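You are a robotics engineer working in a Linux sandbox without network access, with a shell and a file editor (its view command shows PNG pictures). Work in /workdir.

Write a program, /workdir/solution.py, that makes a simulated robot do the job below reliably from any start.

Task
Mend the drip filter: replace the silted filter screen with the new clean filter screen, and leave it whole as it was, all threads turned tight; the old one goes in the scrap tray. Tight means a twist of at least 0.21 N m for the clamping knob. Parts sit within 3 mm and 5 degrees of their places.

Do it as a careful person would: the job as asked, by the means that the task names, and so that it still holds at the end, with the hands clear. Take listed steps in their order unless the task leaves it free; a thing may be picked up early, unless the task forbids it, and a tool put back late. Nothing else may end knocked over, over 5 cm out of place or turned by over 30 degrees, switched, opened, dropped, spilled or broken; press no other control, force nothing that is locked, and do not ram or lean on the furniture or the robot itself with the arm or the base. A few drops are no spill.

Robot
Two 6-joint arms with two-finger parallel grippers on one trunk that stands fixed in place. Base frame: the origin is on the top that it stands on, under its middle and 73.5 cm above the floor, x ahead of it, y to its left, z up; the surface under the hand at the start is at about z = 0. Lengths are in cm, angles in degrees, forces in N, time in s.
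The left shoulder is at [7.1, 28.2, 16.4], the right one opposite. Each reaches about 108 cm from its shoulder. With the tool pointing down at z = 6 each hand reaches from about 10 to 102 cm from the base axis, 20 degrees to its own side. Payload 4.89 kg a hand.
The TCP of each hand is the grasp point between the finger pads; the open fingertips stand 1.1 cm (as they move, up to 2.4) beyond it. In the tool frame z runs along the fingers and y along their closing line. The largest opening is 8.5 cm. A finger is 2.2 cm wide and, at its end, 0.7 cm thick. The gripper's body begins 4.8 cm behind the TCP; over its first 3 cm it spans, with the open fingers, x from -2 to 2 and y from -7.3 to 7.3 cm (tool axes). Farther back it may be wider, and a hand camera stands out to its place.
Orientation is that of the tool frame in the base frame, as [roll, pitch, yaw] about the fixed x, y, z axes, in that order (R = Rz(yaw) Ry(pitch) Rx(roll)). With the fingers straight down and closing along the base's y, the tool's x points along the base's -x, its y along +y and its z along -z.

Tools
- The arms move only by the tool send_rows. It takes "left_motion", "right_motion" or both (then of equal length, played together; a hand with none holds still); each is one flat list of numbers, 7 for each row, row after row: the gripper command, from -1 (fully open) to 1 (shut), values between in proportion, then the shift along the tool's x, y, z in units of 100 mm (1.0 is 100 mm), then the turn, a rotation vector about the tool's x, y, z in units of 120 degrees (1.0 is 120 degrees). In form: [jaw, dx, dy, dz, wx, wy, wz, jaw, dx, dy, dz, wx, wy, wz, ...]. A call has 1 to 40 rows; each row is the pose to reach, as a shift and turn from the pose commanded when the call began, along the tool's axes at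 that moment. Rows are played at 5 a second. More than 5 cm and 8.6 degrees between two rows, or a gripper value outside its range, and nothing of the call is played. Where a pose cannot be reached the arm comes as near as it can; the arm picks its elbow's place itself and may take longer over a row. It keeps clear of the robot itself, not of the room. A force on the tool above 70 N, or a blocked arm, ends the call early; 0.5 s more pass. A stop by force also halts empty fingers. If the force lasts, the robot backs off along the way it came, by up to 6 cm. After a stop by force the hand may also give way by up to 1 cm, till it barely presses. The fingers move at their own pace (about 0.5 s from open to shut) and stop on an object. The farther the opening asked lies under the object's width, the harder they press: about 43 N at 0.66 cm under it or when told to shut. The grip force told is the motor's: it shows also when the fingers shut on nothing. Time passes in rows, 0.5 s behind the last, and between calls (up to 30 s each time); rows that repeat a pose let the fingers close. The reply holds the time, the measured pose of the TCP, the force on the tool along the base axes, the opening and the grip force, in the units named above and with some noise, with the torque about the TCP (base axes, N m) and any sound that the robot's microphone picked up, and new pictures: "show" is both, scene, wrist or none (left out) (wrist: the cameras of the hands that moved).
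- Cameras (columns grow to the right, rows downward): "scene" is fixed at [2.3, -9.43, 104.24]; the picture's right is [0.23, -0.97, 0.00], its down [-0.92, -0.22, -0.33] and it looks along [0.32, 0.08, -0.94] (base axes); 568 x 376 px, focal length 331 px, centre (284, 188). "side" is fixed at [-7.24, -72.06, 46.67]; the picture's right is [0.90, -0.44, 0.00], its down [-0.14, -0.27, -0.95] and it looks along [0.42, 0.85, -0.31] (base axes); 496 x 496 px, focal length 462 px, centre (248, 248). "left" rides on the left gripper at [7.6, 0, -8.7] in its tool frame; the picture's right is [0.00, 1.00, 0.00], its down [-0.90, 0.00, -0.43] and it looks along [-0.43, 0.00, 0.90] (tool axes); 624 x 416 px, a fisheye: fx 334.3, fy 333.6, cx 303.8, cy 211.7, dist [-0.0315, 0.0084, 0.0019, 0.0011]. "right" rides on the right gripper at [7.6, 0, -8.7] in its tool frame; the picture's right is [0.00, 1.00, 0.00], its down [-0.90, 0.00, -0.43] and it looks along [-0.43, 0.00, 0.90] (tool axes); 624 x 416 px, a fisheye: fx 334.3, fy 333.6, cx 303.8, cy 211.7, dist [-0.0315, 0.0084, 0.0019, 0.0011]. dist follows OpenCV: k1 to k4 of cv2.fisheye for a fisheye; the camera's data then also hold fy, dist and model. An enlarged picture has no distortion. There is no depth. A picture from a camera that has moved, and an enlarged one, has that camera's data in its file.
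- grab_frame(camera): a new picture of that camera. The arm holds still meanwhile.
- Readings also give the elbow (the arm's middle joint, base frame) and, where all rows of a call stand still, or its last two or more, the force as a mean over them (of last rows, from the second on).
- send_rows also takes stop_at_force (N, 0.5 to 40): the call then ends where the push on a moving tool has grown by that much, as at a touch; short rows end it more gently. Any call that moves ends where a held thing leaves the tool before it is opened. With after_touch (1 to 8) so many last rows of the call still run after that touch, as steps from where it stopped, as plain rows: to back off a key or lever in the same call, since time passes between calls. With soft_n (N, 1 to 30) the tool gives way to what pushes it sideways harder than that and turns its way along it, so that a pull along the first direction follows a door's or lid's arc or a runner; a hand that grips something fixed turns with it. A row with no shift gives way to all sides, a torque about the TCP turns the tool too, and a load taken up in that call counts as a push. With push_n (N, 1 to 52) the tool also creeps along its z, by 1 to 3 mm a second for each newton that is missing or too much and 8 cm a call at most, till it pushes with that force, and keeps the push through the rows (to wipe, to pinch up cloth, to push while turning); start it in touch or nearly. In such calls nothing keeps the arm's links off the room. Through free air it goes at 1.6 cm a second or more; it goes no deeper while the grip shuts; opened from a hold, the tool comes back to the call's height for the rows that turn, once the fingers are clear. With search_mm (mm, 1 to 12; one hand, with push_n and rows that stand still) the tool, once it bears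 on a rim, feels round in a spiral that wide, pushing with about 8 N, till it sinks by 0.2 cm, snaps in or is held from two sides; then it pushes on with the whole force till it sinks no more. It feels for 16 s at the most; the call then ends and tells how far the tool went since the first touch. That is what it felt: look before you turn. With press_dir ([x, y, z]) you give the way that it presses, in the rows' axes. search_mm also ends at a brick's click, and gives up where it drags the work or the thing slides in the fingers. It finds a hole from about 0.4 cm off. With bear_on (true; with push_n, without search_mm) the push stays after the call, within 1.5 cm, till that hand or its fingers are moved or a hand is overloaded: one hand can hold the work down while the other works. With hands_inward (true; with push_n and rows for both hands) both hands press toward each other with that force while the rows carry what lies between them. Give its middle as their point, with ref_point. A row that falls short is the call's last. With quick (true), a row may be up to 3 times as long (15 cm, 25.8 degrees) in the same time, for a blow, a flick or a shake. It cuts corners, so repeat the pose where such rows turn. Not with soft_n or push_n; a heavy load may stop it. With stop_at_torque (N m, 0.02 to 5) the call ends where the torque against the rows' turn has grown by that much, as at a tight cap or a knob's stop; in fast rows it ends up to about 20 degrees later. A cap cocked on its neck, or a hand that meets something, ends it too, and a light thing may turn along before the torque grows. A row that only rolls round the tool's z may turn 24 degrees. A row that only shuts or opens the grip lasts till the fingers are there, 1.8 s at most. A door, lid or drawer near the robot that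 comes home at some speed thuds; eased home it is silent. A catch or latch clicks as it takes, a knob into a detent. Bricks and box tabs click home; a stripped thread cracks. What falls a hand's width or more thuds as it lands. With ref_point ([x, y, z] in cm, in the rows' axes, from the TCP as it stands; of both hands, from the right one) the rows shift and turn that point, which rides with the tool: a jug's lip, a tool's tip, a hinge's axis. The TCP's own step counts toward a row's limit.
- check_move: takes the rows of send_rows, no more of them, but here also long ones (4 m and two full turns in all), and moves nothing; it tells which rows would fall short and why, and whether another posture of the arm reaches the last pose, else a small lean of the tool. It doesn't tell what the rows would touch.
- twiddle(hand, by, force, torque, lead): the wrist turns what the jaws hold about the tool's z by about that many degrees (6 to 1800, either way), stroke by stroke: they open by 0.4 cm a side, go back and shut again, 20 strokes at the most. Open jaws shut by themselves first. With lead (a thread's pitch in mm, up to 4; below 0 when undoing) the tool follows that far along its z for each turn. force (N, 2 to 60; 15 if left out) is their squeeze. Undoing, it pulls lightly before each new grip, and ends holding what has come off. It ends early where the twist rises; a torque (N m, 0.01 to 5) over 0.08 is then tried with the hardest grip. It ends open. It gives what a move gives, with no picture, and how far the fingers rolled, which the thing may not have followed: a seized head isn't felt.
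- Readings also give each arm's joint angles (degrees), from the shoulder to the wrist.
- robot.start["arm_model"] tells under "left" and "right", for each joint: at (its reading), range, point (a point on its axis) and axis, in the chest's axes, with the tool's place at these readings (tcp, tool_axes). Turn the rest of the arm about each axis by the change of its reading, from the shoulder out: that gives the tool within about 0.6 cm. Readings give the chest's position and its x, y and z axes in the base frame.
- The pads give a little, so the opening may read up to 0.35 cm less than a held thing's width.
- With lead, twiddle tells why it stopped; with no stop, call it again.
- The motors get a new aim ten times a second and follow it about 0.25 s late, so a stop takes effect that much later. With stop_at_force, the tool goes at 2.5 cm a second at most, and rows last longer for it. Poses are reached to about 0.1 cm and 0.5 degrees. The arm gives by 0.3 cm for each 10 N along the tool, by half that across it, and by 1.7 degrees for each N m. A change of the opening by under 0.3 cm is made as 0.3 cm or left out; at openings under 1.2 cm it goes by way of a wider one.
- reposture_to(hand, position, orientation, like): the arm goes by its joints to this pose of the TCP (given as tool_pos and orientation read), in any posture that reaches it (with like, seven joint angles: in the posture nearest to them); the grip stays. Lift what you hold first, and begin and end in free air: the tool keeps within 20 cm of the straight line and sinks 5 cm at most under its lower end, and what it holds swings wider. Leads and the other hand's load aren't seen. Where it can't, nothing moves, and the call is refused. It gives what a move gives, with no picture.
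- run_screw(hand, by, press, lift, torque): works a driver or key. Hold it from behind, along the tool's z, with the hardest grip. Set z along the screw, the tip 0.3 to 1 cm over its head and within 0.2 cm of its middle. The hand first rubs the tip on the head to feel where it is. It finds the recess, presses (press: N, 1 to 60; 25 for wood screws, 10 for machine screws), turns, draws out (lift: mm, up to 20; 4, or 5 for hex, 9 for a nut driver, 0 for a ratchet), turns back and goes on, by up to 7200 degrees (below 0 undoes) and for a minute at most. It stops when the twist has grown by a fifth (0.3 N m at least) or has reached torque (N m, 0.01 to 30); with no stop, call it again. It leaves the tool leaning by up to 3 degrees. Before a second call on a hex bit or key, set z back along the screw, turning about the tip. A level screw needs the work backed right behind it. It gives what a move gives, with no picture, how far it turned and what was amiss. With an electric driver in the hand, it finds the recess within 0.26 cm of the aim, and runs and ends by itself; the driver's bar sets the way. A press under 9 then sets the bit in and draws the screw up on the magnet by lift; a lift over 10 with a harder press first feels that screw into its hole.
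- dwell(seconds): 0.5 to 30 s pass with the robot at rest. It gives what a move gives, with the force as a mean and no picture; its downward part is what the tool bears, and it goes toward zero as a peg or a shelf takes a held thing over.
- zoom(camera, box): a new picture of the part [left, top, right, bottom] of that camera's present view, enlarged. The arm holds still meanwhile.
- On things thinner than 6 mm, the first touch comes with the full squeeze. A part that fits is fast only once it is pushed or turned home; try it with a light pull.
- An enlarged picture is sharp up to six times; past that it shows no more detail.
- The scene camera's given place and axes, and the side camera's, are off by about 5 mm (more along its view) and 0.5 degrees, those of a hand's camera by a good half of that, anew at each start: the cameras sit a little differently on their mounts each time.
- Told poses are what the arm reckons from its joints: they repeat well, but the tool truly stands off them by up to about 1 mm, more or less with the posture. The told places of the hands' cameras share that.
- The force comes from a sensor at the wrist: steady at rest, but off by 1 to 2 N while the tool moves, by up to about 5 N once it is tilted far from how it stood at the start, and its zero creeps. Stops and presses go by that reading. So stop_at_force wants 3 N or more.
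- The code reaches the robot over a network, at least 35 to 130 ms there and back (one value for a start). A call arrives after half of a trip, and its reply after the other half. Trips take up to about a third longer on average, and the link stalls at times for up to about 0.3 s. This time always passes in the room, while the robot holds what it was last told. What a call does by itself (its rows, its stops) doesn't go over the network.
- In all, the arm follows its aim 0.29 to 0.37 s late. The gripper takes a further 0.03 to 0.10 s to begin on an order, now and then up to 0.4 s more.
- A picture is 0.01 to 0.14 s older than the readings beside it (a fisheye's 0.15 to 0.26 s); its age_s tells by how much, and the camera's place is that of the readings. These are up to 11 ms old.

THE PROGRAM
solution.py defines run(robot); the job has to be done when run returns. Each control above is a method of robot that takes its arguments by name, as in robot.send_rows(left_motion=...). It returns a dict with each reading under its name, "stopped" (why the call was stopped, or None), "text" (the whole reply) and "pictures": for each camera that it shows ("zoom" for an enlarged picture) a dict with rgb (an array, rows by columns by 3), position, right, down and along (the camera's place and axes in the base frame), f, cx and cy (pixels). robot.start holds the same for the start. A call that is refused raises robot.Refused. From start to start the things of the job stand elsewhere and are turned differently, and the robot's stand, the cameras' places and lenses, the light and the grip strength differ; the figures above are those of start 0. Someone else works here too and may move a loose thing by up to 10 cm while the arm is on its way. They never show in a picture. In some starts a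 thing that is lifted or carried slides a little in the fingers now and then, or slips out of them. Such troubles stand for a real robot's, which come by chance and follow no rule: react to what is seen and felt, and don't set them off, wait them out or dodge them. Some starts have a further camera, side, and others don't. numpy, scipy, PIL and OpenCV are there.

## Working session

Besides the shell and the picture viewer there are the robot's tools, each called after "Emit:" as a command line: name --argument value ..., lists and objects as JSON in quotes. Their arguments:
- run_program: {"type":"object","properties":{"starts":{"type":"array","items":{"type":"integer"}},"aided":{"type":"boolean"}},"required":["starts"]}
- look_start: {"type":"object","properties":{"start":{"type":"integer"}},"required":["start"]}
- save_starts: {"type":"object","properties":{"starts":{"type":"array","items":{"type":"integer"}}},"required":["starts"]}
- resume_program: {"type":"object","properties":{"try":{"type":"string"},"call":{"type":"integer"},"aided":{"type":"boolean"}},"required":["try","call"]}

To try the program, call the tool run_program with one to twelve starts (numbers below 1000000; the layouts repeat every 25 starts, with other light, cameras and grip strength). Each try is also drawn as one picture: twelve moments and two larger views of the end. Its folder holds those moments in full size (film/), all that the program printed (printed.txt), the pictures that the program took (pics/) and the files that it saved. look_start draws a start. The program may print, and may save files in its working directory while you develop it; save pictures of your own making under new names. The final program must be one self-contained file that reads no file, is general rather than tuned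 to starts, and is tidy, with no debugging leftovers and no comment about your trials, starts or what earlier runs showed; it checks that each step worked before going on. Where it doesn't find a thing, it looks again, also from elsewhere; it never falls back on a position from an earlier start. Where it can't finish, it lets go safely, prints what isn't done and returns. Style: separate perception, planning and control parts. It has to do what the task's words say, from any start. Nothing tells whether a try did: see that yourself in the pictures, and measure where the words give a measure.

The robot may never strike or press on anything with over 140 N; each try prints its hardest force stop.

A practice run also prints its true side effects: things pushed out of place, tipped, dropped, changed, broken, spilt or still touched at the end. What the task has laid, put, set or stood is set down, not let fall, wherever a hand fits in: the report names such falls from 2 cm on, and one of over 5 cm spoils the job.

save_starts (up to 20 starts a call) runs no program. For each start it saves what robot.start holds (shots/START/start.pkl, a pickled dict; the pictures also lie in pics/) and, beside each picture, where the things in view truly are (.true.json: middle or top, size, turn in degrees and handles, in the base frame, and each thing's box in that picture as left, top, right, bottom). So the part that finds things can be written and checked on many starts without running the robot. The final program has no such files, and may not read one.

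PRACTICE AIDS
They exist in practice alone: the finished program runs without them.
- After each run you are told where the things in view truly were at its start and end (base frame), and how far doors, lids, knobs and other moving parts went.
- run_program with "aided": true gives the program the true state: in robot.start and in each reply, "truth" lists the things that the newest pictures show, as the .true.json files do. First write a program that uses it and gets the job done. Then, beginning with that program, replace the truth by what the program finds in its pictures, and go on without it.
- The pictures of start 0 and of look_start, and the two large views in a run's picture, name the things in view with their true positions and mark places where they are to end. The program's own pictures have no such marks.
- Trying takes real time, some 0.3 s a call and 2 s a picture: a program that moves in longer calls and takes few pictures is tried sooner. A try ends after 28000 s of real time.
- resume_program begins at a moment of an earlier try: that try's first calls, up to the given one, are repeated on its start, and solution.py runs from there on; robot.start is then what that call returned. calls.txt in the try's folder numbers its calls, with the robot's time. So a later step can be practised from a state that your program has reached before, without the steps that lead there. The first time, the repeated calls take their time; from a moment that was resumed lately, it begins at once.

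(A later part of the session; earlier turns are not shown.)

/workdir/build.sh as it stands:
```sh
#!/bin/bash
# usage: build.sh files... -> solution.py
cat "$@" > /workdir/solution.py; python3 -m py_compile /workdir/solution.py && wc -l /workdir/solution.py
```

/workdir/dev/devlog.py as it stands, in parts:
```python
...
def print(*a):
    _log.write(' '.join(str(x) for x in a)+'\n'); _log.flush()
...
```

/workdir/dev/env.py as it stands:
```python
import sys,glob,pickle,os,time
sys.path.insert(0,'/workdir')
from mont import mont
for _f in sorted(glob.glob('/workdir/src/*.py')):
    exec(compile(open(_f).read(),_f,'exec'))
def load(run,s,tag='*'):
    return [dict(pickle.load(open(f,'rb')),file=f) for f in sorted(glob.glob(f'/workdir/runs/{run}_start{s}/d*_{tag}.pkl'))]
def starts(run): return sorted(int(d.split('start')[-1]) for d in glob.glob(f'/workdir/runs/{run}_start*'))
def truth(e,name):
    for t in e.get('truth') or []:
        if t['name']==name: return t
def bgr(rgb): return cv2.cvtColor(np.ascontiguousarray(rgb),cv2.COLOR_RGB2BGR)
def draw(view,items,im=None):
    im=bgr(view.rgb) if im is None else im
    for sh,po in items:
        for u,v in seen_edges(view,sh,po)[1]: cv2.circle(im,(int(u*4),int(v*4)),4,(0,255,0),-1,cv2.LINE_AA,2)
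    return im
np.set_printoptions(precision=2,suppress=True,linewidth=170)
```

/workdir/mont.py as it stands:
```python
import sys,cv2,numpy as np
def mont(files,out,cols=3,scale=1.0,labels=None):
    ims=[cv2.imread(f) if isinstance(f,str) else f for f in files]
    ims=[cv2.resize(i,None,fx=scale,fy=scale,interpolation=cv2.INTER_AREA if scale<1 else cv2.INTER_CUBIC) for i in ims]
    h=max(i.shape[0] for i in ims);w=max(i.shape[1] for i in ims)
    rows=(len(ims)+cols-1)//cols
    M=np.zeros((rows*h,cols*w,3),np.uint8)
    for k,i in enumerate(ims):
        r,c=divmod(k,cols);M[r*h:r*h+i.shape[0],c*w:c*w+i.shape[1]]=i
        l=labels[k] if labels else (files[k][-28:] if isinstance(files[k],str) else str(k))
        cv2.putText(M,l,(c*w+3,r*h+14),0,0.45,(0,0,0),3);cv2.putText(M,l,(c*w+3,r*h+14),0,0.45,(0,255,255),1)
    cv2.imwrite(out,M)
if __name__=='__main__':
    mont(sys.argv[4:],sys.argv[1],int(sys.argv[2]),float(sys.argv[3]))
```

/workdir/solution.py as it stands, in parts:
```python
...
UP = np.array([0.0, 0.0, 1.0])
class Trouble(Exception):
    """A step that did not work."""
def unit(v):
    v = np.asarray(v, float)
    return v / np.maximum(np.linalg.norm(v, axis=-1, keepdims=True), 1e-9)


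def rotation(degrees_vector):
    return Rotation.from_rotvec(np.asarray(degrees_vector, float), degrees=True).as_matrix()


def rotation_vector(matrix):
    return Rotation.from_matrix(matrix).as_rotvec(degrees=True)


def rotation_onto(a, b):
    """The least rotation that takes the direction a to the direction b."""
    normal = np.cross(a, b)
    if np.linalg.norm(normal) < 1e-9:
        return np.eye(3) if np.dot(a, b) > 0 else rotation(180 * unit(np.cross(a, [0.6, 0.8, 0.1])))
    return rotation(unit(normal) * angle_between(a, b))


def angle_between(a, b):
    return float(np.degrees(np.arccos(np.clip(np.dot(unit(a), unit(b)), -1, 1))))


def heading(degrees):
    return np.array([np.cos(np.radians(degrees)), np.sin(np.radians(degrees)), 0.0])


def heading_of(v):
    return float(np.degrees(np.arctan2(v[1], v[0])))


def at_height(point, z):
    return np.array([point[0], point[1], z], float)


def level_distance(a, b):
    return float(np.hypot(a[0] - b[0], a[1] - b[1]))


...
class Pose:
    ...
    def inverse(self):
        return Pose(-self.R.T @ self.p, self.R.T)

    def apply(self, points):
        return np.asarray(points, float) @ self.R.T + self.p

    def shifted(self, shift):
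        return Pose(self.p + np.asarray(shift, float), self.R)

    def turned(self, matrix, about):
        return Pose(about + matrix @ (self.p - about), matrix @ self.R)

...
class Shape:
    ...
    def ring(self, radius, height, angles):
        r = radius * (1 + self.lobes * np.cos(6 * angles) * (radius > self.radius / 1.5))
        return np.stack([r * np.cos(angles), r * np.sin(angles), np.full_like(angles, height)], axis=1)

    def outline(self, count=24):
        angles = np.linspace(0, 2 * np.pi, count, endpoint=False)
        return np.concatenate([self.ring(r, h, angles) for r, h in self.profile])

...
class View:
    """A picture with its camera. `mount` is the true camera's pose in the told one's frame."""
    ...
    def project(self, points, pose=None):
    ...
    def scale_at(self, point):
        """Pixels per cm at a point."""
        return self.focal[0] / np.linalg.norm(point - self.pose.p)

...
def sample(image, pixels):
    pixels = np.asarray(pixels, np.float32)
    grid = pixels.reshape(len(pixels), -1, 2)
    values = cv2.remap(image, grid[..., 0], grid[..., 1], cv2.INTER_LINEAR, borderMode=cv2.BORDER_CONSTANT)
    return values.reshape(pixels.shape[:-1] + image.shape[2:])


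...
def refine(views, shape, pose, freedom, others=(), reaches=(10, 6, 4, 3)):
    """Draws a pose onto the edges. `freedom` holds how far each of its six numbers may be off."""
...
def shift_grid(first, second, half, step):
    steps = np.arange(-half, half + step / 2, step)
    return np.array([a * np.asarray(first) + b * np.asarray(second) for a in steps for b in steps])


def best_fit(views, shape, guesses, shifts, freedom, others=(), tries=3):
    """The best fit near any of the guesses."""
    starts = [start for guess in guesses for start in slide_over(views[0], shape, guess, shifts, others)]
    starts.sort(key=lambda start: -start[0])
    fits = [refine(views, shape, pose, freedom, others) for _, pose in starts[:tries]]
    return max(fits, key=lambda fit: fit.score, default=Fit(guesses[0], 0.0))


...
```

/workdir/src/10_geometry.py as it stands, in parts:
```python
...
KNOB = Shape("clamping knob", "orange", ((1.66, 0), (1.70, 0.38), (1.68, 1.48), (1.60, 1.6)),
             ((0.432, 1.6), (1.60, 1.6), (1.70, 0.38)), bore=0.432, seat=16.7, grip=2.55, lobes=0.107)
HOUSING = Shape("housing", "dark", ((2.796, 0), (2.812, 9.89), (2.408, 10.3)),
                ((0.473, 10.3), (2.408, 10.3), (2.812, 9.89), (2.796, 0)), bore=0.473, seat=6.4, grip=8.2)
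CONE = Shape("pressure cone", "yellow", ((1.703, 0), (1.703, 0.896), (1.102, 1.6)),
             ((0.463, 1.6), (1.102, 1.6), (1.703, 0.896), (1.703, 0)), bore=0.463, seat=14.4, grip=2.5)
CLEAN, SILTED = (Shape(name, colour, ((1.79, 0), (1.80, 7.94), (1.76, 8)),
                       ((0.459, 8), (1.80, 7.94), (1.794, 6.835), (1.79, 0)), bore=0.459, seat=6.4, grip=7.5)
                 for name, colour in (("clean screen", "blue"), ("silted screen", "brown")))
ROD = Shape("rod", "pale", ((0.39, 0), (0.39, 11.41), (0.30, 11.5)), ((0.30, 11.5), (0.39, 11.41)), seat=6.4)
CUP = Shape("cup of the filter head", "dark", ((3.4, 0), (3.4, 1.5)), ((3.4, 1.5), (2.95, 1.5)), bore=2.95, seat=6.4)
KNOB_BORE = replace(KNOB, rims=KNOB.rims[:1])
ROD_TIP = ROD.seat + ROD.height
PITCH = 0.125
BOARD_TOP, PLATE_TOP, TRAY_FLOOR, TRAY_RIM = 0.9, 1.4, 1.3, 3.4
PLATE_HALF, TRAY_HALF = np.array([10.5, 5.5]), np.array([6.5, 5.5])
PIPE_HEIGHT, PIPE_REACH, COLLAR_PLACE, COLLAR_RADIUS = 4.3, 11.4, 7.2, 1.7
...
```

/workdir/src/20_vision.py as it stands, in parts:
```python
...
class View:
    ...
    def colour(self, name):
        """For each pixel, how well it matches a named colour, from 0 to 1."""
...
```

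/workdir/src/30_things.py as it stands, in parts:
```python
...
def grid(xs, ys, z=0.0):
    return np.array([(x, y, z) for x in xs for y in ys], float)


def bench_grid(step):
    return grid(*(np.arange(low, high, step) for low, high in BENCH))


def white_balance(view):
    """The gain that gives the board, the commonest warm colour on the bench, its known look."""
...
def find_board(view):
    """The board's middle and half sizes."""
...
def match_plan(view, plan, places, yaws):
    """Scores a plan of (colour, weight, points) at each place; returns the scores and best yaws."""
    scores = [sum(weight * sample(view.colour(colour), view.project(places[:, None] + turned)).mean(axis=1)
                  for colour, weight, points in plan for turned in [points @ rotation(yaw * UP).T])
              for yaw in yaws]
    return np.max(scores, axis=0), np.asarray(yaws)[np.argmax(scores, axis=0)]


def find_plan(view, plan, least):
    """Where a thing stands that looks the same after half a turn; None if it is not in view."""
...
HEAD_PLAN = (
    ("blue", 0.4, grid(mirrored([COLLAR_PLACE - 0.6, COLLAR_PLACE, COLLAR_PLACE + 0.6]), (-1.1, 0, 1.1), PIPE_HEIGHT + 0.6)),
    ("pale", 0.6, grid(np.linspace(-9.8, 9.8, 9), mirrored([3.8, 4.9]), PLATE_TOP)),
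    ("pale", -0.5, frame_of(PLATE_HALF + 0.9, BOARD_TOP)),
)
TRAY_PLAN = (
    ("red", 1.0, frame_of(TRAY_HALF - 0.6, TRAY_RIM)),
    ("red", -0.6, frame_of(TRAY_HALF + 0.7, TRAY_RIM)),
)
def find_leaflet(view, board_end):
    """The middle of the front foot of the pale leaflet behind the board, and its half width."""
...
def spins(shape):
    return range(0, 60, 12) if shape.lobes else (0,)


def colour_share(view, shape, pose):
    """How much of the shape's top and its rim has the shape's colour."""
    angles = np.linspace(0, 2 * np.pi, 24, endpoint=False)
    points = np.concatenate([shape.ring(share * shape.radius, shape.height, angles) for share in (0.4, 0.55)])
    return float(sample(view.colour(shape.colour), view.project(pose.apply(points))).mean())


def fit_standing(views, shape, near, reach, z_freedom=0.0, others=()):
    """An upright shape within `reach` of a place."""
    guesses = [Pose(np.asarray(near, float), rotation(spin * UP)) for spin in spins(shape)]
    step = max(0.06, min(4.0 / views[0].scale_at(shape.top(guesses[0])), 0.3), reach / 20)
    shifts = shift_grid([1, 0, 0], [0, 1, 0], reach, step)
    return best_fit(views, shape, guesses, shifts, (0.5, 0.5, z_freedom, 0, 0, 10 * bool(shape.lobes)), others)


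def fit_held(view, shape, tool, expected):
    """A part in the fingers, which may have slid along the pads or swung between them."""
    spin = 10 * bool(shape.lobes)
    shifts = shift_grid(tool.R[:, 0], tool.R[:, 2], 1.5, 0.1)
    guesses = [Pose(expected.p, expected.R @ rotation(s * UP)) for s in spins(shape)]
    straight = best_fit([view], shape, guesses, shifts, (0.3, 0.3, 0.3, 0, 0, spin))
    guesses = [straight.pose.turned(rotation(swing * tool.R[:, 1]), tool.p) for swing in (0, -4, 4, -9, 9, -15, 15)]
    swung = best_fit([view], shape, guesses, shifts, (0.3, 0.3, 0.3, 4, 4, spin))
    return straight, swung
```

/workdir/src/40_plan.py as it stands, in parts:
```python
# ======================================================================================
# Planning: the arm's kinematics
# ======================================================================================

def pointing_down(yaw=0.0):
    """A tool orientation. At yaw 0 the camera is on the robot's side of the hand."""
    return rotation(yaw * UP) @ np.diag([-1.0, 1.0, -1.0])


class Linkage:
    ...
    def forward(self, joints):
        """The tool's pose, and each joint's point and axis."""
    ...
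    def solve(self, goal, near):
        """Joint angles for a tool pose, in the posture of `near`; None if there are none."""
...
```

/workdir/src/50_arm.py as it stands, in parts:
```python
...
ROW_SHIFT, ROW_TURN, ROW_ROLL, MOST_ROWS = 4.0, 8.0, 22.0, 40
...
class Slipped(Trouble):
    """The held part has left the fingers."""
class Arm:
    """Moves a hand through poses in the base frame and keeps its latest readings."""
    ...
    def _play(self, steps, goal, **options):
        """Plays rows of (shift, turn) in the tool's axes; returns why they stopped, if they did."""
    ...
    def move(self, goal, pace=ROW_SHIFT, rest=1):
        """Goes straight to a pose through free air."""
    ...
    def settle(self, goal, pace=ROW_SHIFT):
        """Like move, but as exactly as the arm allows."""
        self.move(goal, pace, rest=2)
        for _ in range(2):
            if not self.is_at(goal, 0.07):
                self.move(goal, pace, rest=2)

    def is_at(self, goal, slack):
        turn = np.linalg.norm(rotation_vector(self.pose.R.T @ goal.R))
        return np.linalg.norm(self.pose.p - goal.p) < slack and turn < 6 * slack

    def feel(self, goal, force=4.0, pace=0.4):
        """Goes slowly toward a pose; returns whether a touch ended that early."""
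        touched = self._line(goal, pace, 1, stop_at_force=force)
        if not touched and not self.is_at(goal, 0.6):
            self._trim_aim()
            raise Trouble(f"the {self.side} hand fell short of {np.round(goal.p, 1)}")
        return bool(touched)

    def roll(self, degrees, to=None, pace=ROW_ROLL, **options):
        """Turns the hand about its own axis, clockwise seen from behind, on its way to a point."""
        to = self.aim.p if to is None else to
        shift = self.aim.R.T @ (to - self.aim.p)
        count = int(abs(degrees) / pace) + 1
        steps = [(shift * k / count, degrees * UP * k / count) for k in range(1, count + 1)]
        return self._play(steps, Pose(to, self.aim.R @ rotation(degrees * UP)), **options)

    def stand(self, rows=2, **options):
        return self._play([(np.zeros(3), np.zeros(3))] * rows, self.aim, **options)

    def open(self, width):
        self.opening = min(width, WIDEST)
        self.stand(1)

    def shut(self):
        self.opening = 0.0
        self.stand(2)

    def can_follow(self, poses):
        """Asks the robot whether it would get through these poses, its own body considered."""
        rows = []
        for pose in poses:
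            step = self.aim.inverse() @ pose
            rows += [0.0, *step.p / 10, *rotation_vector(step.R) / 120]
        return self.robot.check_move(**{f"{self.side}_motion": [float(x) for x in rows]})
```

View /workdir/v/a.png

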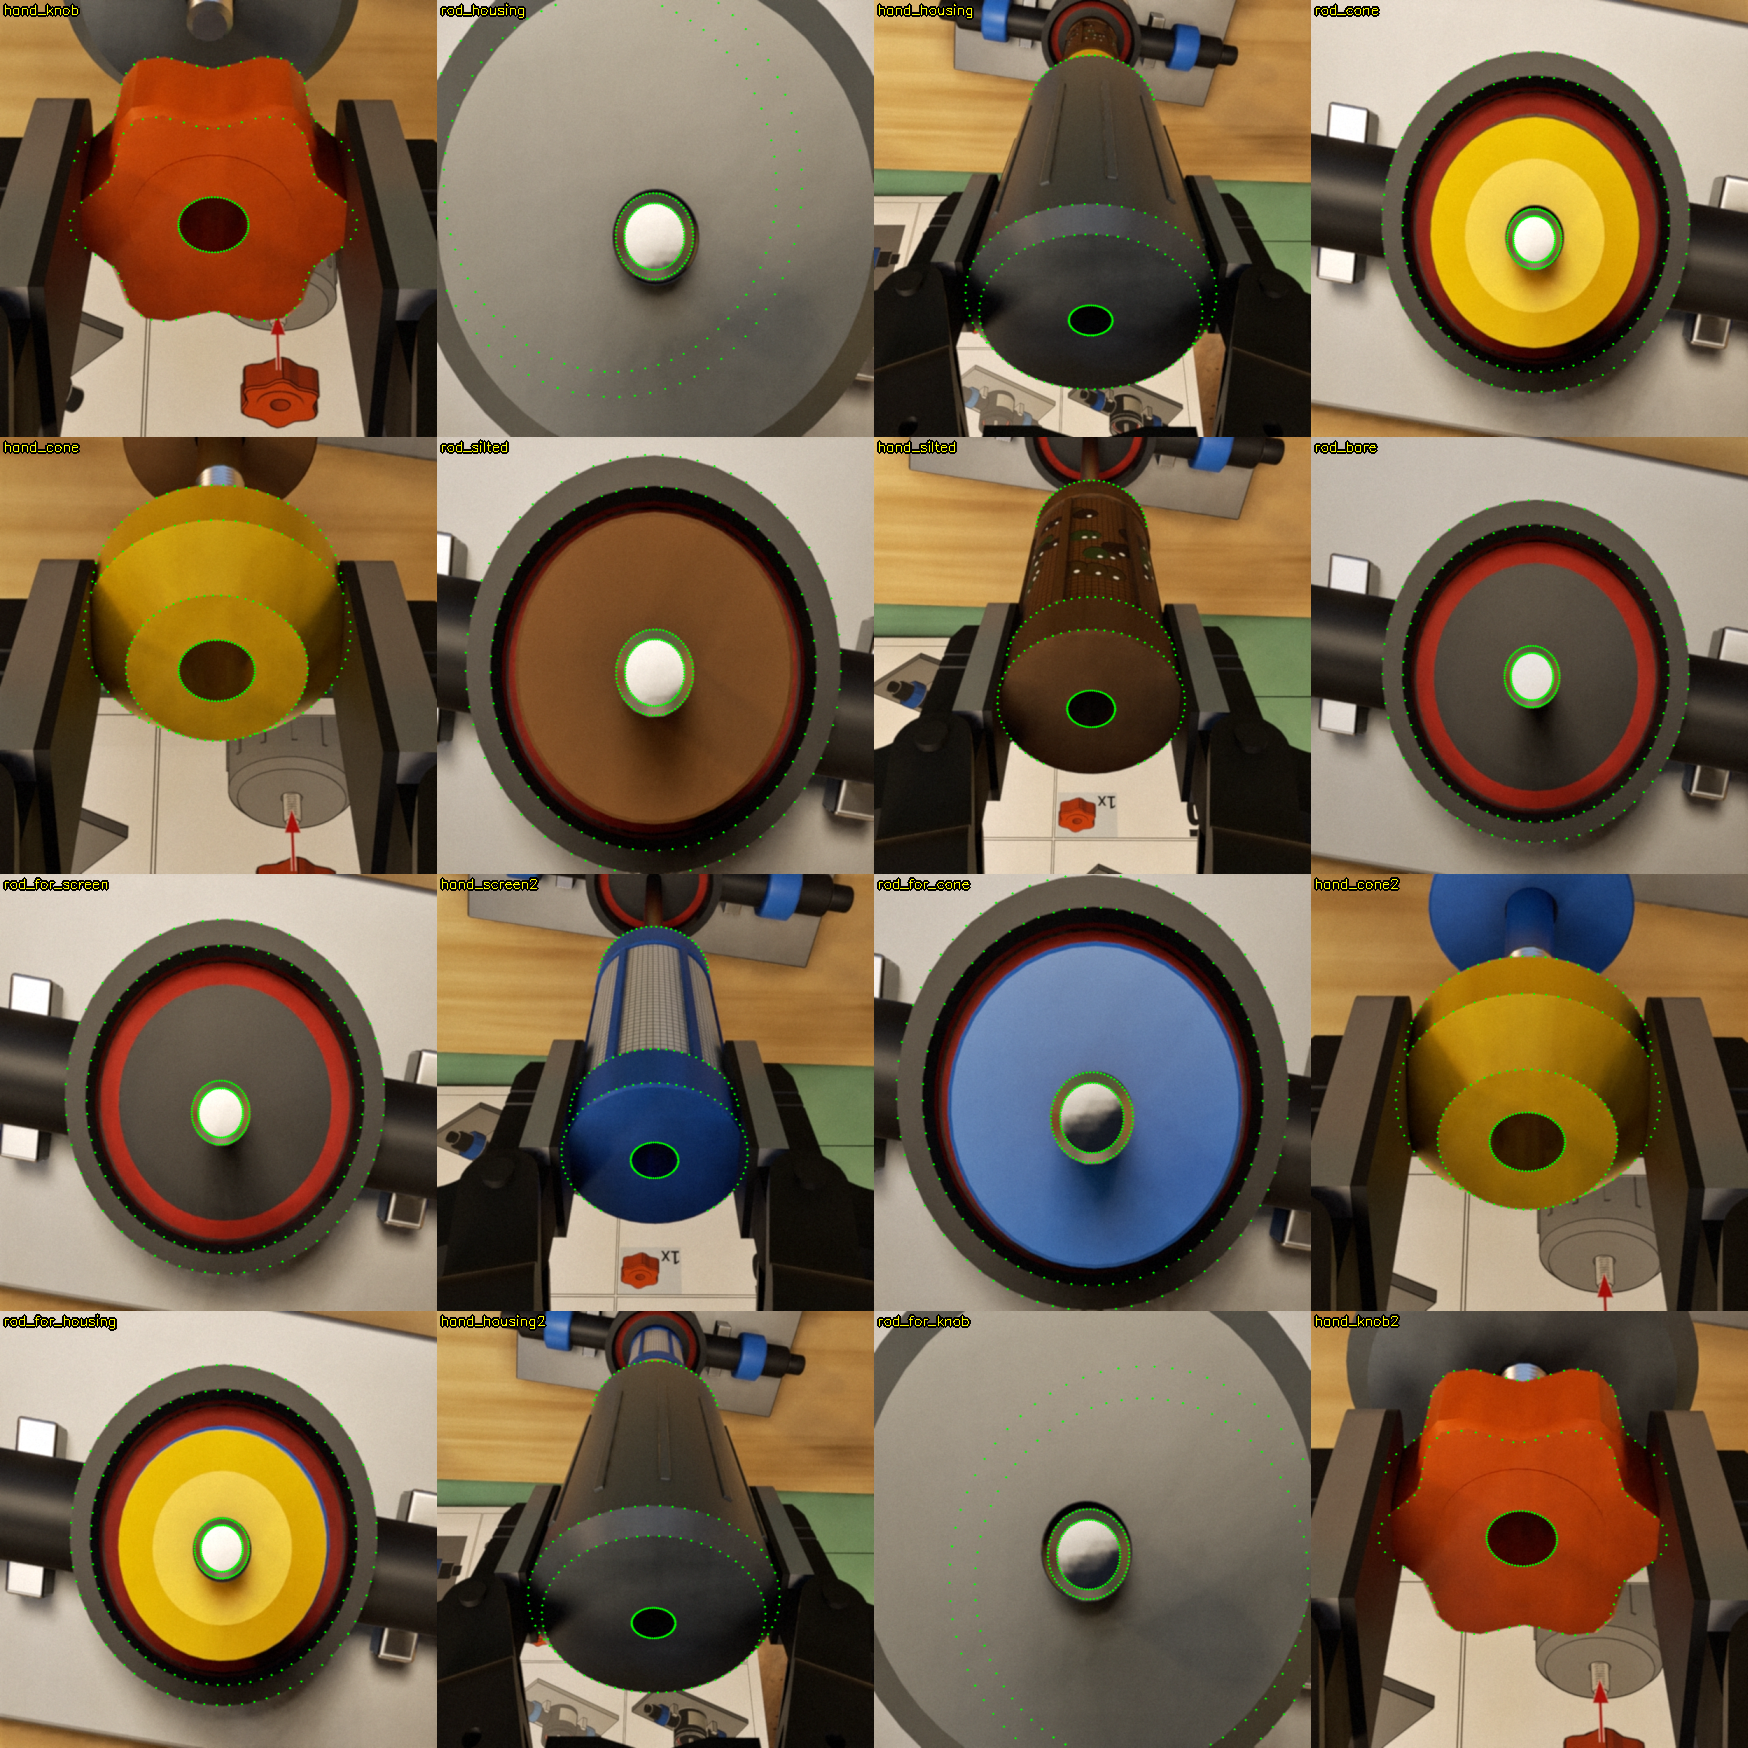

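```bash
cd /workdir; cat > dev/t3.py <<'E'
exec(open('/workdir/dev/env.py').read())
for e in load('008',18)[5:12]:
    p=e['pic']; print(e['file'][-22:],e['R'].T@p['along'],e['R'].T@(p['position']-e['pos']),round(p['f']),round(p['cx']),round(p['cy']),p.get('fy'),p.get('age_s'))
for s in (2,13,18,7):
    for e in load('008',s,'table_knob')+load('008',s,'table_cone')+load('008',s,'hand_knob2'): print([(t['name'],t['centre'],t['foot_top_z'],t['tilt']) for t in e['truth'] if 'knob' in t['name'] or 'cone' in t['name']][:1])
E
python3 dev/t3.py; python3 mont.py v/a.png 3 1.0 shots/{0,3,6}/pics/000_side.png
```

```text
t18/d006_hand_knob.pkl [-0.43  0.    0.9 ] [ 7.58 -0.09 -8.59] 1357 302 -14 None 0.223
8/d007_rod_housing.pkl [-0.43  0.    0.9 ] [ 7.59 -0.08 -8.61] 1604 311 1120 None 0.219
18/d008_on_housing.pkl [-0.43 -0.    0.9 ] [ 7.56 -0.06 -8.61] 1157 311 372 None 0.206
/d009_hand_housing.pkl [-0.43  0.    0.9 ] [ 7.57 -0.07 -8.58] 597 309 172 None 0.219
rt18/d010_rod_cone.pkl [-0.43  0.    0.9 ] [ 7.56 -0.05 -8.59] 1630 317 1101 None 0.225
art18/d011_on_cone.pkl [-0.43  0.    0.9 ] [ 7.56 -0.07 -8.61] 1424 311 411 None 0.231
t18/d012_hand_cone.pkl [-0.43 -0.    0.9 ] [ 7.58 -0.04 -8.62] 1375 306 20 None 0.208
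[('pressure cone', [28.3, 11.9, 15.2], [14.4, 16.0], 0)]
[('pressure cone', [31.0, 37.9, 1.7], [0.9, 2.5], 0)]
[('pressure cone', [28.3, 11.9, 15.2], [14.4, 16.0], 0)]
[('pressure cone', [35.8, 35.6, 1.7], [0.9, 2.5], 0)]
[('pressure cone', [30.9, 38.0, 1.7], [0.9, 2.5], 0)]
[('pressure cone', [35.8, 35.6, 1.7], [0.9, 2.5], 0)]
[('pressure cone', [36.8, 5.6, 15.2], [14.4, 16.0], 0)]
[('pressure cone', [30.8, 37.9, 1.7], [0.9, 2.5], 0)]
[('pressure cone', [36.8, 5.6, 15.2], [14.4, 16.0], 0)]
[('pressure cone', [31.6, 8.6, 15.2], [14.4, 16.0], 0)]
[('pressure cone', [30.9, 38.1, 1.7], [0.9, 2.5], 0)]
[('pressure cone', [31.6, 8.6, 15.2], [14.4, 16.0], 0)]
```

View /workdir/v/a.png

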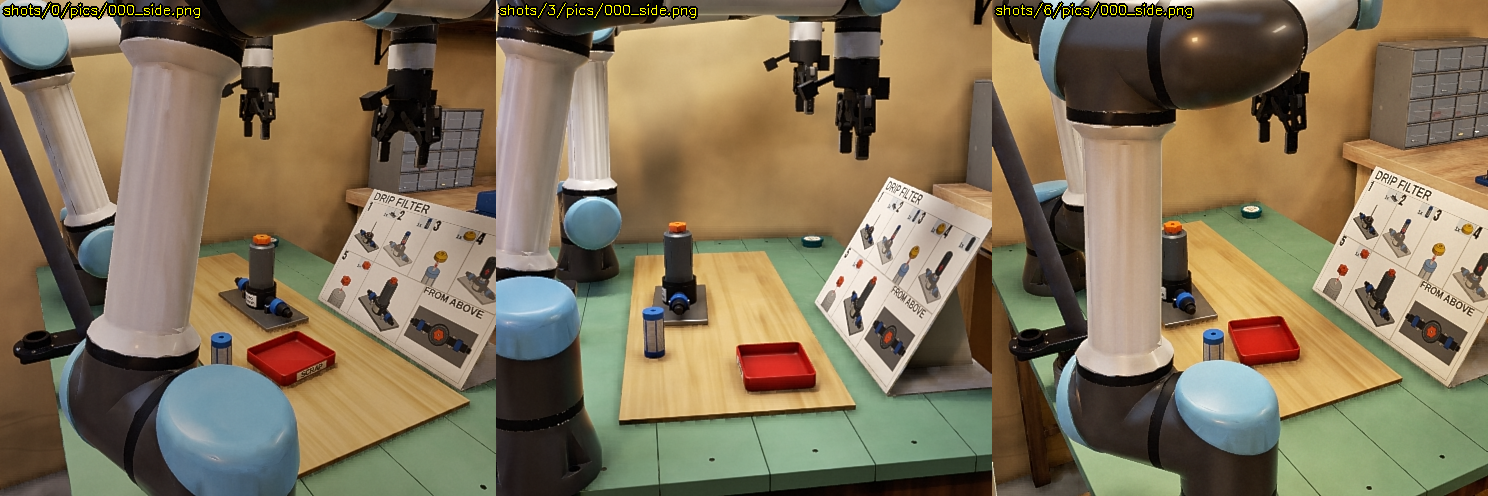

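```bash
cd /workdir; python3 - <<'E'
s=open('src/30_things.py').read()
a=s.index('def colour_share')
s=s[:a]+'''def colour_share(view, shape, pose):
    """How much of what shows of the shape has the shape's colour."""
    angles = np.linspace(0, 2 * np.pi, 16, endpoint=False)
    rings = [shape.ring(0.55 * shape.radius, h, angles) for h in (0.3, shape.height - 0.3)]
    return float(sample(view.colour(shape.colour), view.project(pose.apply(np.concatenate(rings)))).mean())


def spun(shape, pose):
    return [Pose(pose.p, pose.R @ rotation(spin * UP)) for spin in spins(shape)]


def fit_near(views, shape, pose, reach, rise=0.0, tilt=0.0, others=()):
    """The shape within `reach` of a pose, on the level; `rise` and `tilt` are its other play."""
    step = max(0.06, min(4.0 / views[0].scale_at(shape.middle(pose)), 0.3), reach / 20)
    shifts = shift_grid([1, 0, 0], [0, 1, 0], reach, step)
    freedom = (0.5, 0.5, rise, tilt, tilt, 10 * bool(shape.lobes))
    return best_fit(views, shape, spun(shape, pose), shifts, freedom, others)


def fit_held(view, shape, tool, expected):
    """A part in the fingers, which may have slid along the pads or swung between them."""
    shifts = shift_grid(tool.R[:, 0], tool.R[:, 2], 1.6, 0.1)
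    guesses = [guess.turned(rotation(swing * tool.R[:, 1]), tool.p)
               for guess in spun(shape, expected) for swing in (0, -5, 5, -11, 11, -18, 18)]
    return best_fit([view], shape, guesses, shifts, (0.3, 0.3, 0.3, 4, 4, 10 * bool(shape.lobes)), tries=4)


def solve_mount(sightings, first_guess):
    """The camera's error on its mount, and the knob's top, from (view, pixel) sightings of it."""
    def unpack(x):
        return Pose(x[:3], rotation(x[3:6])), at_height(x[6:], KNOB.seat + KNOB.height)

    def misfit(x):
        mount, top = unpack(x)
        gaps = [(view.project(top, view.told @ mount) - pixel) / view.scale_at(top) for view, pixel in sightings]
        return np.concatenate([np.ravel(gaps) / 0.012, x[:3] / 0.3, x[3:6] / 0.35])

    result = least_squares(misfit, np.concatenate([np.zeros(6), first_guess[:2]]))
    return *unpack(result.x), 0.012 * float(np.sqrt(np.mean(result.fun[:-6] ** 2)))


def peaks(places, scores, count, apart, least):
    scores, found = scores.copy(), []
    while len(found) < count and scores.max() > least:
        found.append(int(scores.argmax()))
        scores[np.linalg.norm(places - places[found[-1]], axis=1) < apart] = -np.inf
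    return found


def sightings(view, shape, places):
    """Fits of the part resting at any of the places, as far as a wide picture tells; best first."""
    angles = np.linspace(0, 2 * np.pi, 8, endpoint=False)
    inside = np.concatenate([shape.ring(0.6 * shape.radius, h, angles) for h in (shape.height / 2, shape.height)])
    plan = ((shape.colour, 1.0, inside), ("wood", -0.4, inside), ("green", -0.4, inside))
    scores, _ = match_plan(view, plan, places, [0])
    fits = [fit_near([view], shape, Pose(places[i]), 1.6) for i in peaks(places, scores, 8, 2.5, 0.0)]
    return sorted(fits, key=lambda fit: -fit.score * (0.5 + colour_share(view, shape, fit.pose)))


class Eye:
    """A hand's camera, with what has been learnt of its mount and its colours."""

    def __init__(self, robot, arm):
        self.robot, self.arm = robot, arm
        self.lens = View(robot.start["pictures"][arm.side])
        self.in_tool = arm.pose.inverse() @ self.lens.told
        self.mount, self.gain = None, 1.0

    def wide(self):
        reply = self.robot.grab_frame(camera=self.arm.side)
        return View(reply["pictures"][self.arm.side], self.mount, self.gain)

    def close_up(self, points, margin):
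        """An enlarged picture of the points, with a margin in cm round them."""
        camera = self.arm.pose @ self.in_tool
        pixels = self.lens.project(points, camera)
        margin *= self.lens.focal[0] / np.linalg.norm(points - camera.p, axis=1).min()
        half = int(np.clip(np.ptp(pixels, axis=0).max() / 2 + margin, 52, self.lens.size.min() / 2))
        u, v = np.clip((pixels.min(axis=0) + pixels.max(axis=0)) / 2, half, self.lens.size - half).astype(int).tolist()
        reply = self.robot.zoom(camera=self.arm.side, box=[u - half, v - half, u + half, v + half])
        return View(reply["pictures"]["zoom"], self.mount, self.gain)


'''
open('src/30_things.py','w').write(s)

s=open('src/40_plan.py').read()
s=s.replace("# Planning: the arm's kinematics","# Planning: the arm's kinematics, the bench's solids, grasps and free places")
s=s.replace('''def pointing_down(yaw=0.0):
    """A tool orientation. At yaw 0 the camera is on the robot's side of the hand."""
    return rotation(yaw * UP) @ np.diag([-1.0, 1.0, -1.0])
''','''FINGER_REACH = 2.3  # how far the fingertips stand beyond the TCP
SAFE_HEIGHT = 20.0  # what is above this passes over everything on the board
YAWS = sorted(range(-165, 181, 15), key=abs)


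def pointing_down(yaw=0.0, lean=0.0):
    """A tool orientation. At yaw 0 the camera is on the robot's side; a lean lifts it."""
    return rotation(yaw * UP) @ rotation([0, lean, 0]) @ np.diag([-1.0, 1.0, -1.0])


def yaw_and_swing(R):
    """Splits a tool orientation into a yaw and the turn that then takes its axis off the plumb."""
    swing = rotation_onto(-UP, R[:, 2])
    return heading_of(-(swing.T @ R)[:, 0]), rotation_vector(swing)
''')
s=s.rstrip('\n')+'''

    def spheres(self, joints):
        """The arm from its shoulder to its wrist, as middles and radii."""
        _, points, axes = self.forward(joints)
        outward = unit(np.dot(points[1] - points[0], axes[1]) * axes[1])
        elbow = points[3] + outward * np.dot(points[1] - points[3], outward)
        bones = ((points[1], elbow, 8.0), (points[3], points[4], 5.5), (points[4], points[5], 5.5))
        middles = np.concatenate([np.linspace(a, b, 6) for a, b, _ in bones])
        return middles, np.repeat([radius for *_, radius in bones], 6)


def hand_spheres(opening):
    """The hand in its own frame, as middles and radii that include the room each needs."""
    pad, knuckle = opening / 2 + 0.35, 3.2 + opening / 4
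    spheres = [(x, y, z, 0.45) for x in (-0.75, 0.75) for y in (-pad, pad) for z in (FINGER_REACH - 0.35, 0.5, -0.9)]
    spheres += [(0, y, -2.0, 1.4) for y in (-pad - 0.7, pad + 0.7)]
    spheres += [(0, y, -3.9, 1.7) for y in (-pad - 1.4, pad + 1.4)]
    spheres += [(0, y, -6.8, 2.3) for y in np.linspace(-knuckle, knuckle, 5)]
    spheres += [(0, 0, z, 4.5) for z in (-11, -15)] + [(0, 0, z, 5.5) for z in (-19.5, -24.5)]
    spheres += [(8.2, 0, -9.9, 2.8), (5.0, 0, -11.5, 2.5)]
    spheres = np.array(spheres)
    return spheres[:, :3], spheres[:, 3]


@dataclass
class Solid:
    """A box, or a cylinder about its z, given by its middle and its half sizes."""
    pose: Pose
    half: tuple
    round: bool = False

    @classmethod
    def standing(cls, pose, half, top, round=False):
        return cls(Pose(at_height(pose.p, top - 20), pose.R), (*half, 20), round)

    @classmethod
    def of(cls, shape, pose):
        return cls(Pose(shape.middle(pose), pose.R), (shape.radius, shape.radius, shape.height / 2), True)

    def distance(self, points):
        local = np.abs(self.pose.inverse().apply(points))
        beyond = local - self.half
        if self.round:
            beyond = np.stack([np.hypot(local[..., 0], local[..., 1]) - self.half[0], beyond[..., 2]], axis=-1)
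        return np.linalg.norm(np.maximum(beyond, 0), axis=-1) + np.minimum(beyond.max(axis=-1), 0)


ROBOT_SOLIDS = (Solid.standing(Pose(np.array([1.0, 0, 0])), (7, 7), 14, True),
                Solid(Pose(np.array([-3.0, 0, 40])), (4, 4, 40), True),
                *(Solid.standing(Pose(np.array([6.0, y, 0])), (10, 10), 10, True) for y in (-42, 42)))


class Bench:
    """What is known of where things are."""

    def __init__(self):
        self.board = self.board_half = self.head = self.tray = None
        self.fixtures = list(ROBOT_SOLIDS)
        self.stack = [SILTED, CONE, HOUSING, KNOB]  # the parts in their places on the rod
        self.loose = {}                             # the poses of other parts, as last seen

    def seat(self, part):
        return Pose(at_height(self.head.p, part.seat))

    def pose_of(self, part):
        return self.seat(part) if part in self.stack else self.loose.get(part)

    def forget(self, part):
        self.loose.pop(part, None)
        if part in self.stack:
            self.stack.remove(part)

    def add_leaflet(self, foot, half_width):
        lean = rotation([0, 28, 0])
        self.fixtures.append(Solid(Pose(foot + lean @ [8, 0, 15], lean), (8, half_width, 16)))

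    def surroundings(self, part):
        """The round things that may hide some of a part."""
        return [(other, self.seat(other)) for other in (CUP, ROD, *self.stack) if other is not part]

    def is_round_rod(self, part, pose):
        inside = pose.inverse().apply(at_height(self.head.p, min(ROD_TIP, pose.p[2] + 1.0)))
        return np.hypot(*inside[:2]) < part.radius and pose.tilt < 30 and ROD.seat - 1 < pose.p[2] < ROD_TIP + 0.3

    def floors(self):
        return [Solid.standing(Pose(np.zeros(3)), (200, 200), 0),
                Solid.standing(self.board, self.board_half, BOARD_TOP),
                Solid.standing(self.head, PLATE_HALF, PLATE_TOP),
                Solid.standing(self.tray, TRAY_HALF, TRAY_FLOOR)]

    def on_ground(self, places):
        """The places, set on whatever is under them."""
        places = np.array(places, float)
        places[..., 2] = 0
        tops = [(floor.pose.p[2] + floor.half[2]) * (floor.distance(places - UP) < 0) for floor in self.floors()]
        places[..., 2] = np.max(tops, axis=0)
        return places

    def obstacles(self, without=None):
        pipes = self.head @ Pose(PIPE_HEIGHT * UP, rotation([0, 90, 0]))
        solids = [*self.fixtures, Solid(pipes, (COLLAR_RADIUS, COLLAR_RADIUS, PIPE_REACH), True),
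                  Solid.standing(self.head, (5.5, 2.4), PIPE_HEIGHT),
                  Solid.standing(self.head, (CUP.radius, CUP.radius), CUP.seat + CUP.height, True)]
        for side in (*np.diag(TRAY_HALF - 0.2), *-np.diag(TRAY_HALF - 0.2)):
            solids.append(Solid.standing(self.tray @ Pose(at_height(side, 0)), TRAY_HALF - np.abs(side), TRAY_RIM))
        pose = self.pose_of(without)
        if pose is None or not self.is_round_rod(without, pose):
            solids += [Solid.of(part, self.seat(part)) for part in (ROD, *self.stack)]
        return solids + [Solid.of(part, pose) for part, pose in self.loose.items() if part is not without]


def gap(solids, middles, radii=0.0):
    """For each of the spheres, the free room round it."""
    return np.min([solid.distance(middles) for solid in solids], axis=0) - radii


class Planner:
    """Chooses poses for the working arm."""

    def __init__(self, bench, arm):
        self.bench, self.linkage, self.posture = bench, arm.linkage, arm.joints

    def joints_at(self, tool):
        return self.linkage.solve(tool, self.posture)

    def room(self, tool, opening, without=None):
        """How near the hand and arm come to any obstacle; below 0 where the pose will not do."""
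        middles, radii = hand_spheres(opening)
        middles = tool.apply(middles)
        obstacles, floors = self.bench.obstacles(without), self.bench.floors()
        if min(gap(obstacles, middles, radii).min(), gap(floors, middles, radii).min()) < -0.05:
            return min(gap(obstacles + floors, middles, radii))
        joints = self.joints_at(tool)
        if joints is None:
            return -np.inf
        links = gap(obstacles[len(ROBOT_SOLIDS):] + floors, *self.linkage.spheres(joints))
        return min(gap(obstacles, middles, radii).min(), links.min())

    def roomiest(self, tools, opening, without=None, enough=1.5):
        """The first of the tool poses with enough room, else the one with the most."""
        best, most = None, -0.05
        for tool in tools:
            room = self.room(tool, opening, without)
            if room > most:
                best, most = tool, room
            if room > enough:
                break
        if best is None:
            raise Trouble("there is no room for the hand")
        return best

    def grasp_from_above(self, part, pose):
        lean = rotation_onto(UP, pose.axis) if pose.tilt > 2 else np.eye(3)
        tools = (Pose(pose.apply(part.grip * UP), lean @ pointing_down(yaw)) for yaw in YAWS)
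        return self.roomiest(tools, opening_for(part), part)

    def viewpoint(self, target, z, ahead, opening):
        """A plumb hand at a height, its TCP so far ahead of the target, seen from its camera."""
        tools = (Pose(at_height(target, z) + ahead * heading(yaw), pointing_down(yaw)) for yaw in YAWS)
        return self.roomiest(tools, opening, enough=2.0)

    def free_places(self, without=None):
        """Places on the board, the best first: those with room all round that are near the filter."""
        bench = self.bench
        places = bench.board.apply(grid(*(np.arange(5 - half, half - 5, 2.0) for half in bench.board_half), BOARD_TOP))
        obstacles = bench.obstacles(without) + bench.floors()[2:]
        room = np.minimum(gap(obstacles, places), gap(obstacles, places + 9 * UP) - 2)
        merit = np.minimum(room, 10) - 0.1 * np.linalg.norm(places - bench.head.p, axis=1)
        return places[peaks(places, np.where(room > 4, merit, -np.inf), 12, 5.0, -np.inf)]

    def path(self, start, joints, goal):
        """Poses between two high ones that keep the wrist within its range and the hand off the robot."""
        end = self.joints_at(goal)
        if end is None:
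            raise Trouble(f"{np.round(goal.p, 1)} is out of reach")
        (yaw, swing), (last_yaw, last_swing) = yaw_and_swing(start.R), yaw_and_swing(goal.R)
        wrist_turn = (end[6] - end[0]) - (joints[6] - joints[0])
        turn = wrist_turn + (last_yaw - yaw - wrist_turn + 180) % 360 - 180
        near_robot = min(start.p[0], goal.p[0]) < 18 and level_distance(start.p, goal.p) > 8
        count = max(int(abs(turn) / 80) + 1, 2 * near_robot)
        poses = []
        for share in np.arange(1, count) / count:
            point = start.p + share * (goal.p - start.p)
            point[0] = max(point[0], 24.0) if near_robot else point[0]
            R = rotation(swing + share * (last_swing - swing)) @ pointing_down(yaw + share * turn)
            poses.append(Pose(point, R))
        return poses + [goal]


def opening_for(part):
    return 2 * part.radius * (1 + part.lobes) + 1.4


'''
open('src/40_plan.py','w').write(s)

s=open('src/50_arm.py').read()
a=s.index('    def can_follow')
s=s[:a]+'''    def can_reach(self, goal):
        """Asks the robot whether it would get straight to a pose without meeting itself."""
        step = self.aim.inverse() @ goal
        row = [float(x) for x in (0, *step.p / 10, *rotation_vector(step.R) / 120)]
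        return "fall short" not in self.robot.check_move(**{f"{self.side}_motion": row})["text"]

    def wind_wrist(self, angle):
        """Rolls the hand until its last joint reads this angle."""
        if self.roll(self.joints[6] - angle):
            raise Trouble("the wrist was stopped")

    def mean_twist(self, count):
        """The torque about the plumb that the hand gives, clockwise, as a mean over several readings."""
        readings = []
        for _ in range(count):
            self.stand(1)
            readings.append(self.moment[2])
        return float(np.mean(readings))


class Pilot:
    """Takes the working hand, and what it holds, from place to place over the top of things."""

    def __init__(self, arm, planner):
        self.arm, self.planner = arm, planner
        self.load = None  # the held part
        self.hold = None  # its pose in the tool's frame

    def safe_z(self, R):
        """The TCP height at which the hand and its load clear everything."""
        middles, radii = hand_spheres(self.arm.width)
        lowest = ((middles @ R.T)[:, 2] - radii).min()
        if self.load:
            lowest = min(lowest, (self.hold.apply(self.load.outline()) @ R.T)[:, 2].min())
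        return SAFE_HEIGHT - lowest

    def rise(self):
        z = self.safe_z(self.arm.aim.R)
        if self.arm.aim.p[2] < z - 0.3:
            self.arm.move(Pose(at_height(self.arm.aim.p, z), self.arm.aim.R), pace=3.0)

    def travel(self, goal):
        arm = self.arm
        if level_distance(arm.aim.p, goal.p) > 0.3 or not arm.is_at(Pose(arm.pose.p, goal.R), 0.3):
            self.rise()
            high = Pose(at_height(goal.p, max(goal.p[2], self.safe_z(goal.R))), goal.R)
            for pose in self.planner.path(arm.aim, arm.joints, high):
                arm.move(Pose(at_height(pose.p, max(pose.p[2], self.safe_z(pose.R))), pose.R), rest=0)
        if arm.aim.p[2] - goal.p[2] > 3 and not arm.can_reach(goal):
            raise Trouble(f"the arm would meet the robot at {np.round(goal.p, 1)}")
        arm.settle(goal, pace=3.0)

    def look_at(self, target, ahead=0.0, z=0.0):
        """Goes to a safe height over a point, with the TCP so far ahead of it."""
        z = max(z, self.safe_z(pointing_down()))
        self.travel(self.planner.viewpoint(target, z, ahead, self.arm.width))


'''
open('src/50_arm.py','w').write(s)
E
cat > src/60_scout.py <<'E'
# ======================================================================================
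# Control: going to look
# ======================================================================================

GOOD_FIT = 0.55
CAMERA_OFFSET = 7.6
OVERVIEWS = ((40, 6, 52), (28, -10, 50), (30, 28, 50), (44, -14, 54), (46, 34, 50))
CALIBRATION_POSES = (((0, 0, 30), 0), ((7.6, 0, 28), 0), ((7.6, 0, 22.5), 0), ((0, 6, 24), 0), ((0, -6, 24), 0),
                     ((0, 0, 22.5), -90), ((0, 0, 22.5), 90), ((0, 0, 22.5), 0))


class Scout:
    """Takes the hand's camera where it can see, and keeps the bench's record up to date."""

    def __init__(self, eye, pilot, bench):
        self.eye, self.pilot, self.arm, self.bench = eye, pilot, pilot.arm, bench

    def overviews(self):
        """Wide pictures straight down on the bench, from one place after another."""
        R = pointing_down(lean=25.5)
        for place in OVERVIEWS:
            self.pilot.travel(Pose(np.array(place, float) - R @ self.eye.in_tool.p, R))
            yield self.eye.wide()

    def survey(self):
        bench = self.bench
        for view in self.overviews():
            if bench.board is None:
                try:
                    view.gain = self.eye.gain = white_balance(view)
                    bench.board, bench.board_half = find_board(view)
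                except Trouble:
                    continue
                board_end = bench.board.p[0] + np.abs(bench.board.R[0, :2]) @ bench.board_half
                if leaflet := find_leaflet(view, board_end - 1):
                    bench.add_leaflet(*leaflet)
            bench.head = bench.head or find_plan(view, HEAD_PLAN, 0.6)
            bench.tray = bench.tray or find_plan(view, TRAY_PLAN, 0.8)
            if bench.head and bench.tray:
                for fit in sightings(view, CLEAN, bench.on_ground(bench_grid(0.8)))[:1]:
                    bench.loose[CLEAN] = fit.pose
                return
        raise Trouble("the board, the filter or the scrap tray was not found")

    def find_head(self):
        for view in self.overviews():
            if head := find_plan(view, HEAD_PLAN, 0.6):
                self.bench.head = head
                return
        raise Trouble("the filter was not found")

    def find_tray(self):
        self.pilot.look_at(self.bench.tray.p, ahead=CAMERA_OFFSET - 2.5, z=30.0)
        for view in itertools.chain([self.eye.wide()], self.overviews()):
            if tray := find_plan(view, TRAY_PLAN, 0.8):
                self.bench.tray = tray
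                return
        raise Trouble("the scrap tray was not found")

    def note_rod(self, point):
        self.bench.head = Pose(at_height(point, 0), self.bench.head.R)

    def find_rod(self):
        """Measures the rod's place from straight above it."""
        for attempt in range(3):
            if attempt:
                self.find_head()
            seat = self.bench.seat(ROD)
            self.pilot.look_at(seat.p, ahead=CAMERA_OFFSET)
            fit = fit_near([self.eye.close_up(ROD.top(seat)[None], 1.9)], ROD, seat, 1.3)
            if fit.score > 0.65:
                return self.note_rod(fit.pose.p)
        raise Trouble("the rod was not found")

    def calibrate(self):
        """Learns how the camera sits on the hand by looking at the clamping knob from all round."""
        knob, seen = self.bench.seat(KNOB), []
        for offset, yaw in CALIBRATION_POSES:
            self.pilot.travel(Pose(at_height(knob.p, 0) + offset, pointing_down(yaw)))
            view = self.eye.close_up(knob.apply(KNOB.outline()), 1.2)
            fit = fit_near([view], KNOB, knob, 1.6)
            if fit.score < 0.3:
                raise Trouble("the clamping knob is not where it was")
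            bore = refine([view], KNOB_BORE, fit.pose, (0.2, 0.2, 0, 0, 0, 0), reaches=(6, 4, 3))
            seen.append((view, view.project(KNOB.top(bore.pose))))
            self.eye.mount, top, error = solve_mount(seen, knob.p)
            knob = Pose(at_height(top, KNOB.seat))
        if error > 0.03:
            self.eye.mount = None
            raise Trouble("the views of the clamping knob do not agree")
        self.note_rod(top)

    def confirm(self, part, pose, reach):
        """The part's pose, if a close-up from here shows it near the given one; else None."""
        view = self.eye.close_up(pose.apply(part.outline()), reach)
        fit = fit_near([view], part, pose, reach, 0.3, 2.0, self.bench.surroundings(part))
        return fit.pose if fit.score > GOOD_FIT else None

    def look_for(self, part, pose):
        self.pilot.look_at(part.middle(pose))
        return self.confirm(part, pose, 1.8)

    def find_part(self, part):
        """The part's pose; the hand is left at a safe height over it."""
        bench = self.bench
        known = bench.pose_of(part)
        pose = known and self.look_for(part, known)
        if not pose and part in bench.stack:
            self.find_head()
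            pose = self.look_for(part, bench.seat(part))
        if not pose:
            bench.forget(part)
            pose = self.search(part)
        if part in bench.stack:
            self.note_rod(pose.p)
        else:
            bench.loose[part] = pose
        return pose

    def search(self, part):
        for view in itertools.chain([self.eye.wide()], self.overviews()):
            for fit in sightings(view, part, self.bench.on_ground(bench_grid(0.8)))[:2]:
                if fit.score > 0.4 and (pose := self.look_for(part, fit.pose)):
                    return pose
        raise Trouble(f"the {part.name} was not found")

    def check_hold(self):
        """Measures how the held part sits in the fingers."""
        part, tool = self.pilot.load, self.arm.pose
        if self.arm.width < part.radius:
            raise Slipped(f"the {part.name} is no longer in the fingers")
        expected = tool @ self.pilot.hold
        fit = fit_held(self.eye.close_up(expected.apply(part.outline()), 0.9), part, tool, expected)
        if fit.score < GOOD_FIT:
            raise Trouble(f"it is unclear how the {part.name} sits in the fingers")
        self.pilot.hold = tool.inverse() @ fit.pose

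    def is_bare_board(self, place, radius):
        points = place + shift_grid([1, 0, 0], [0, 1, 0], radius, 0.5)
        view = self.eye.wide()
        return sample(view.colour("wood"), view.project(points)).mean() > 0.9


E
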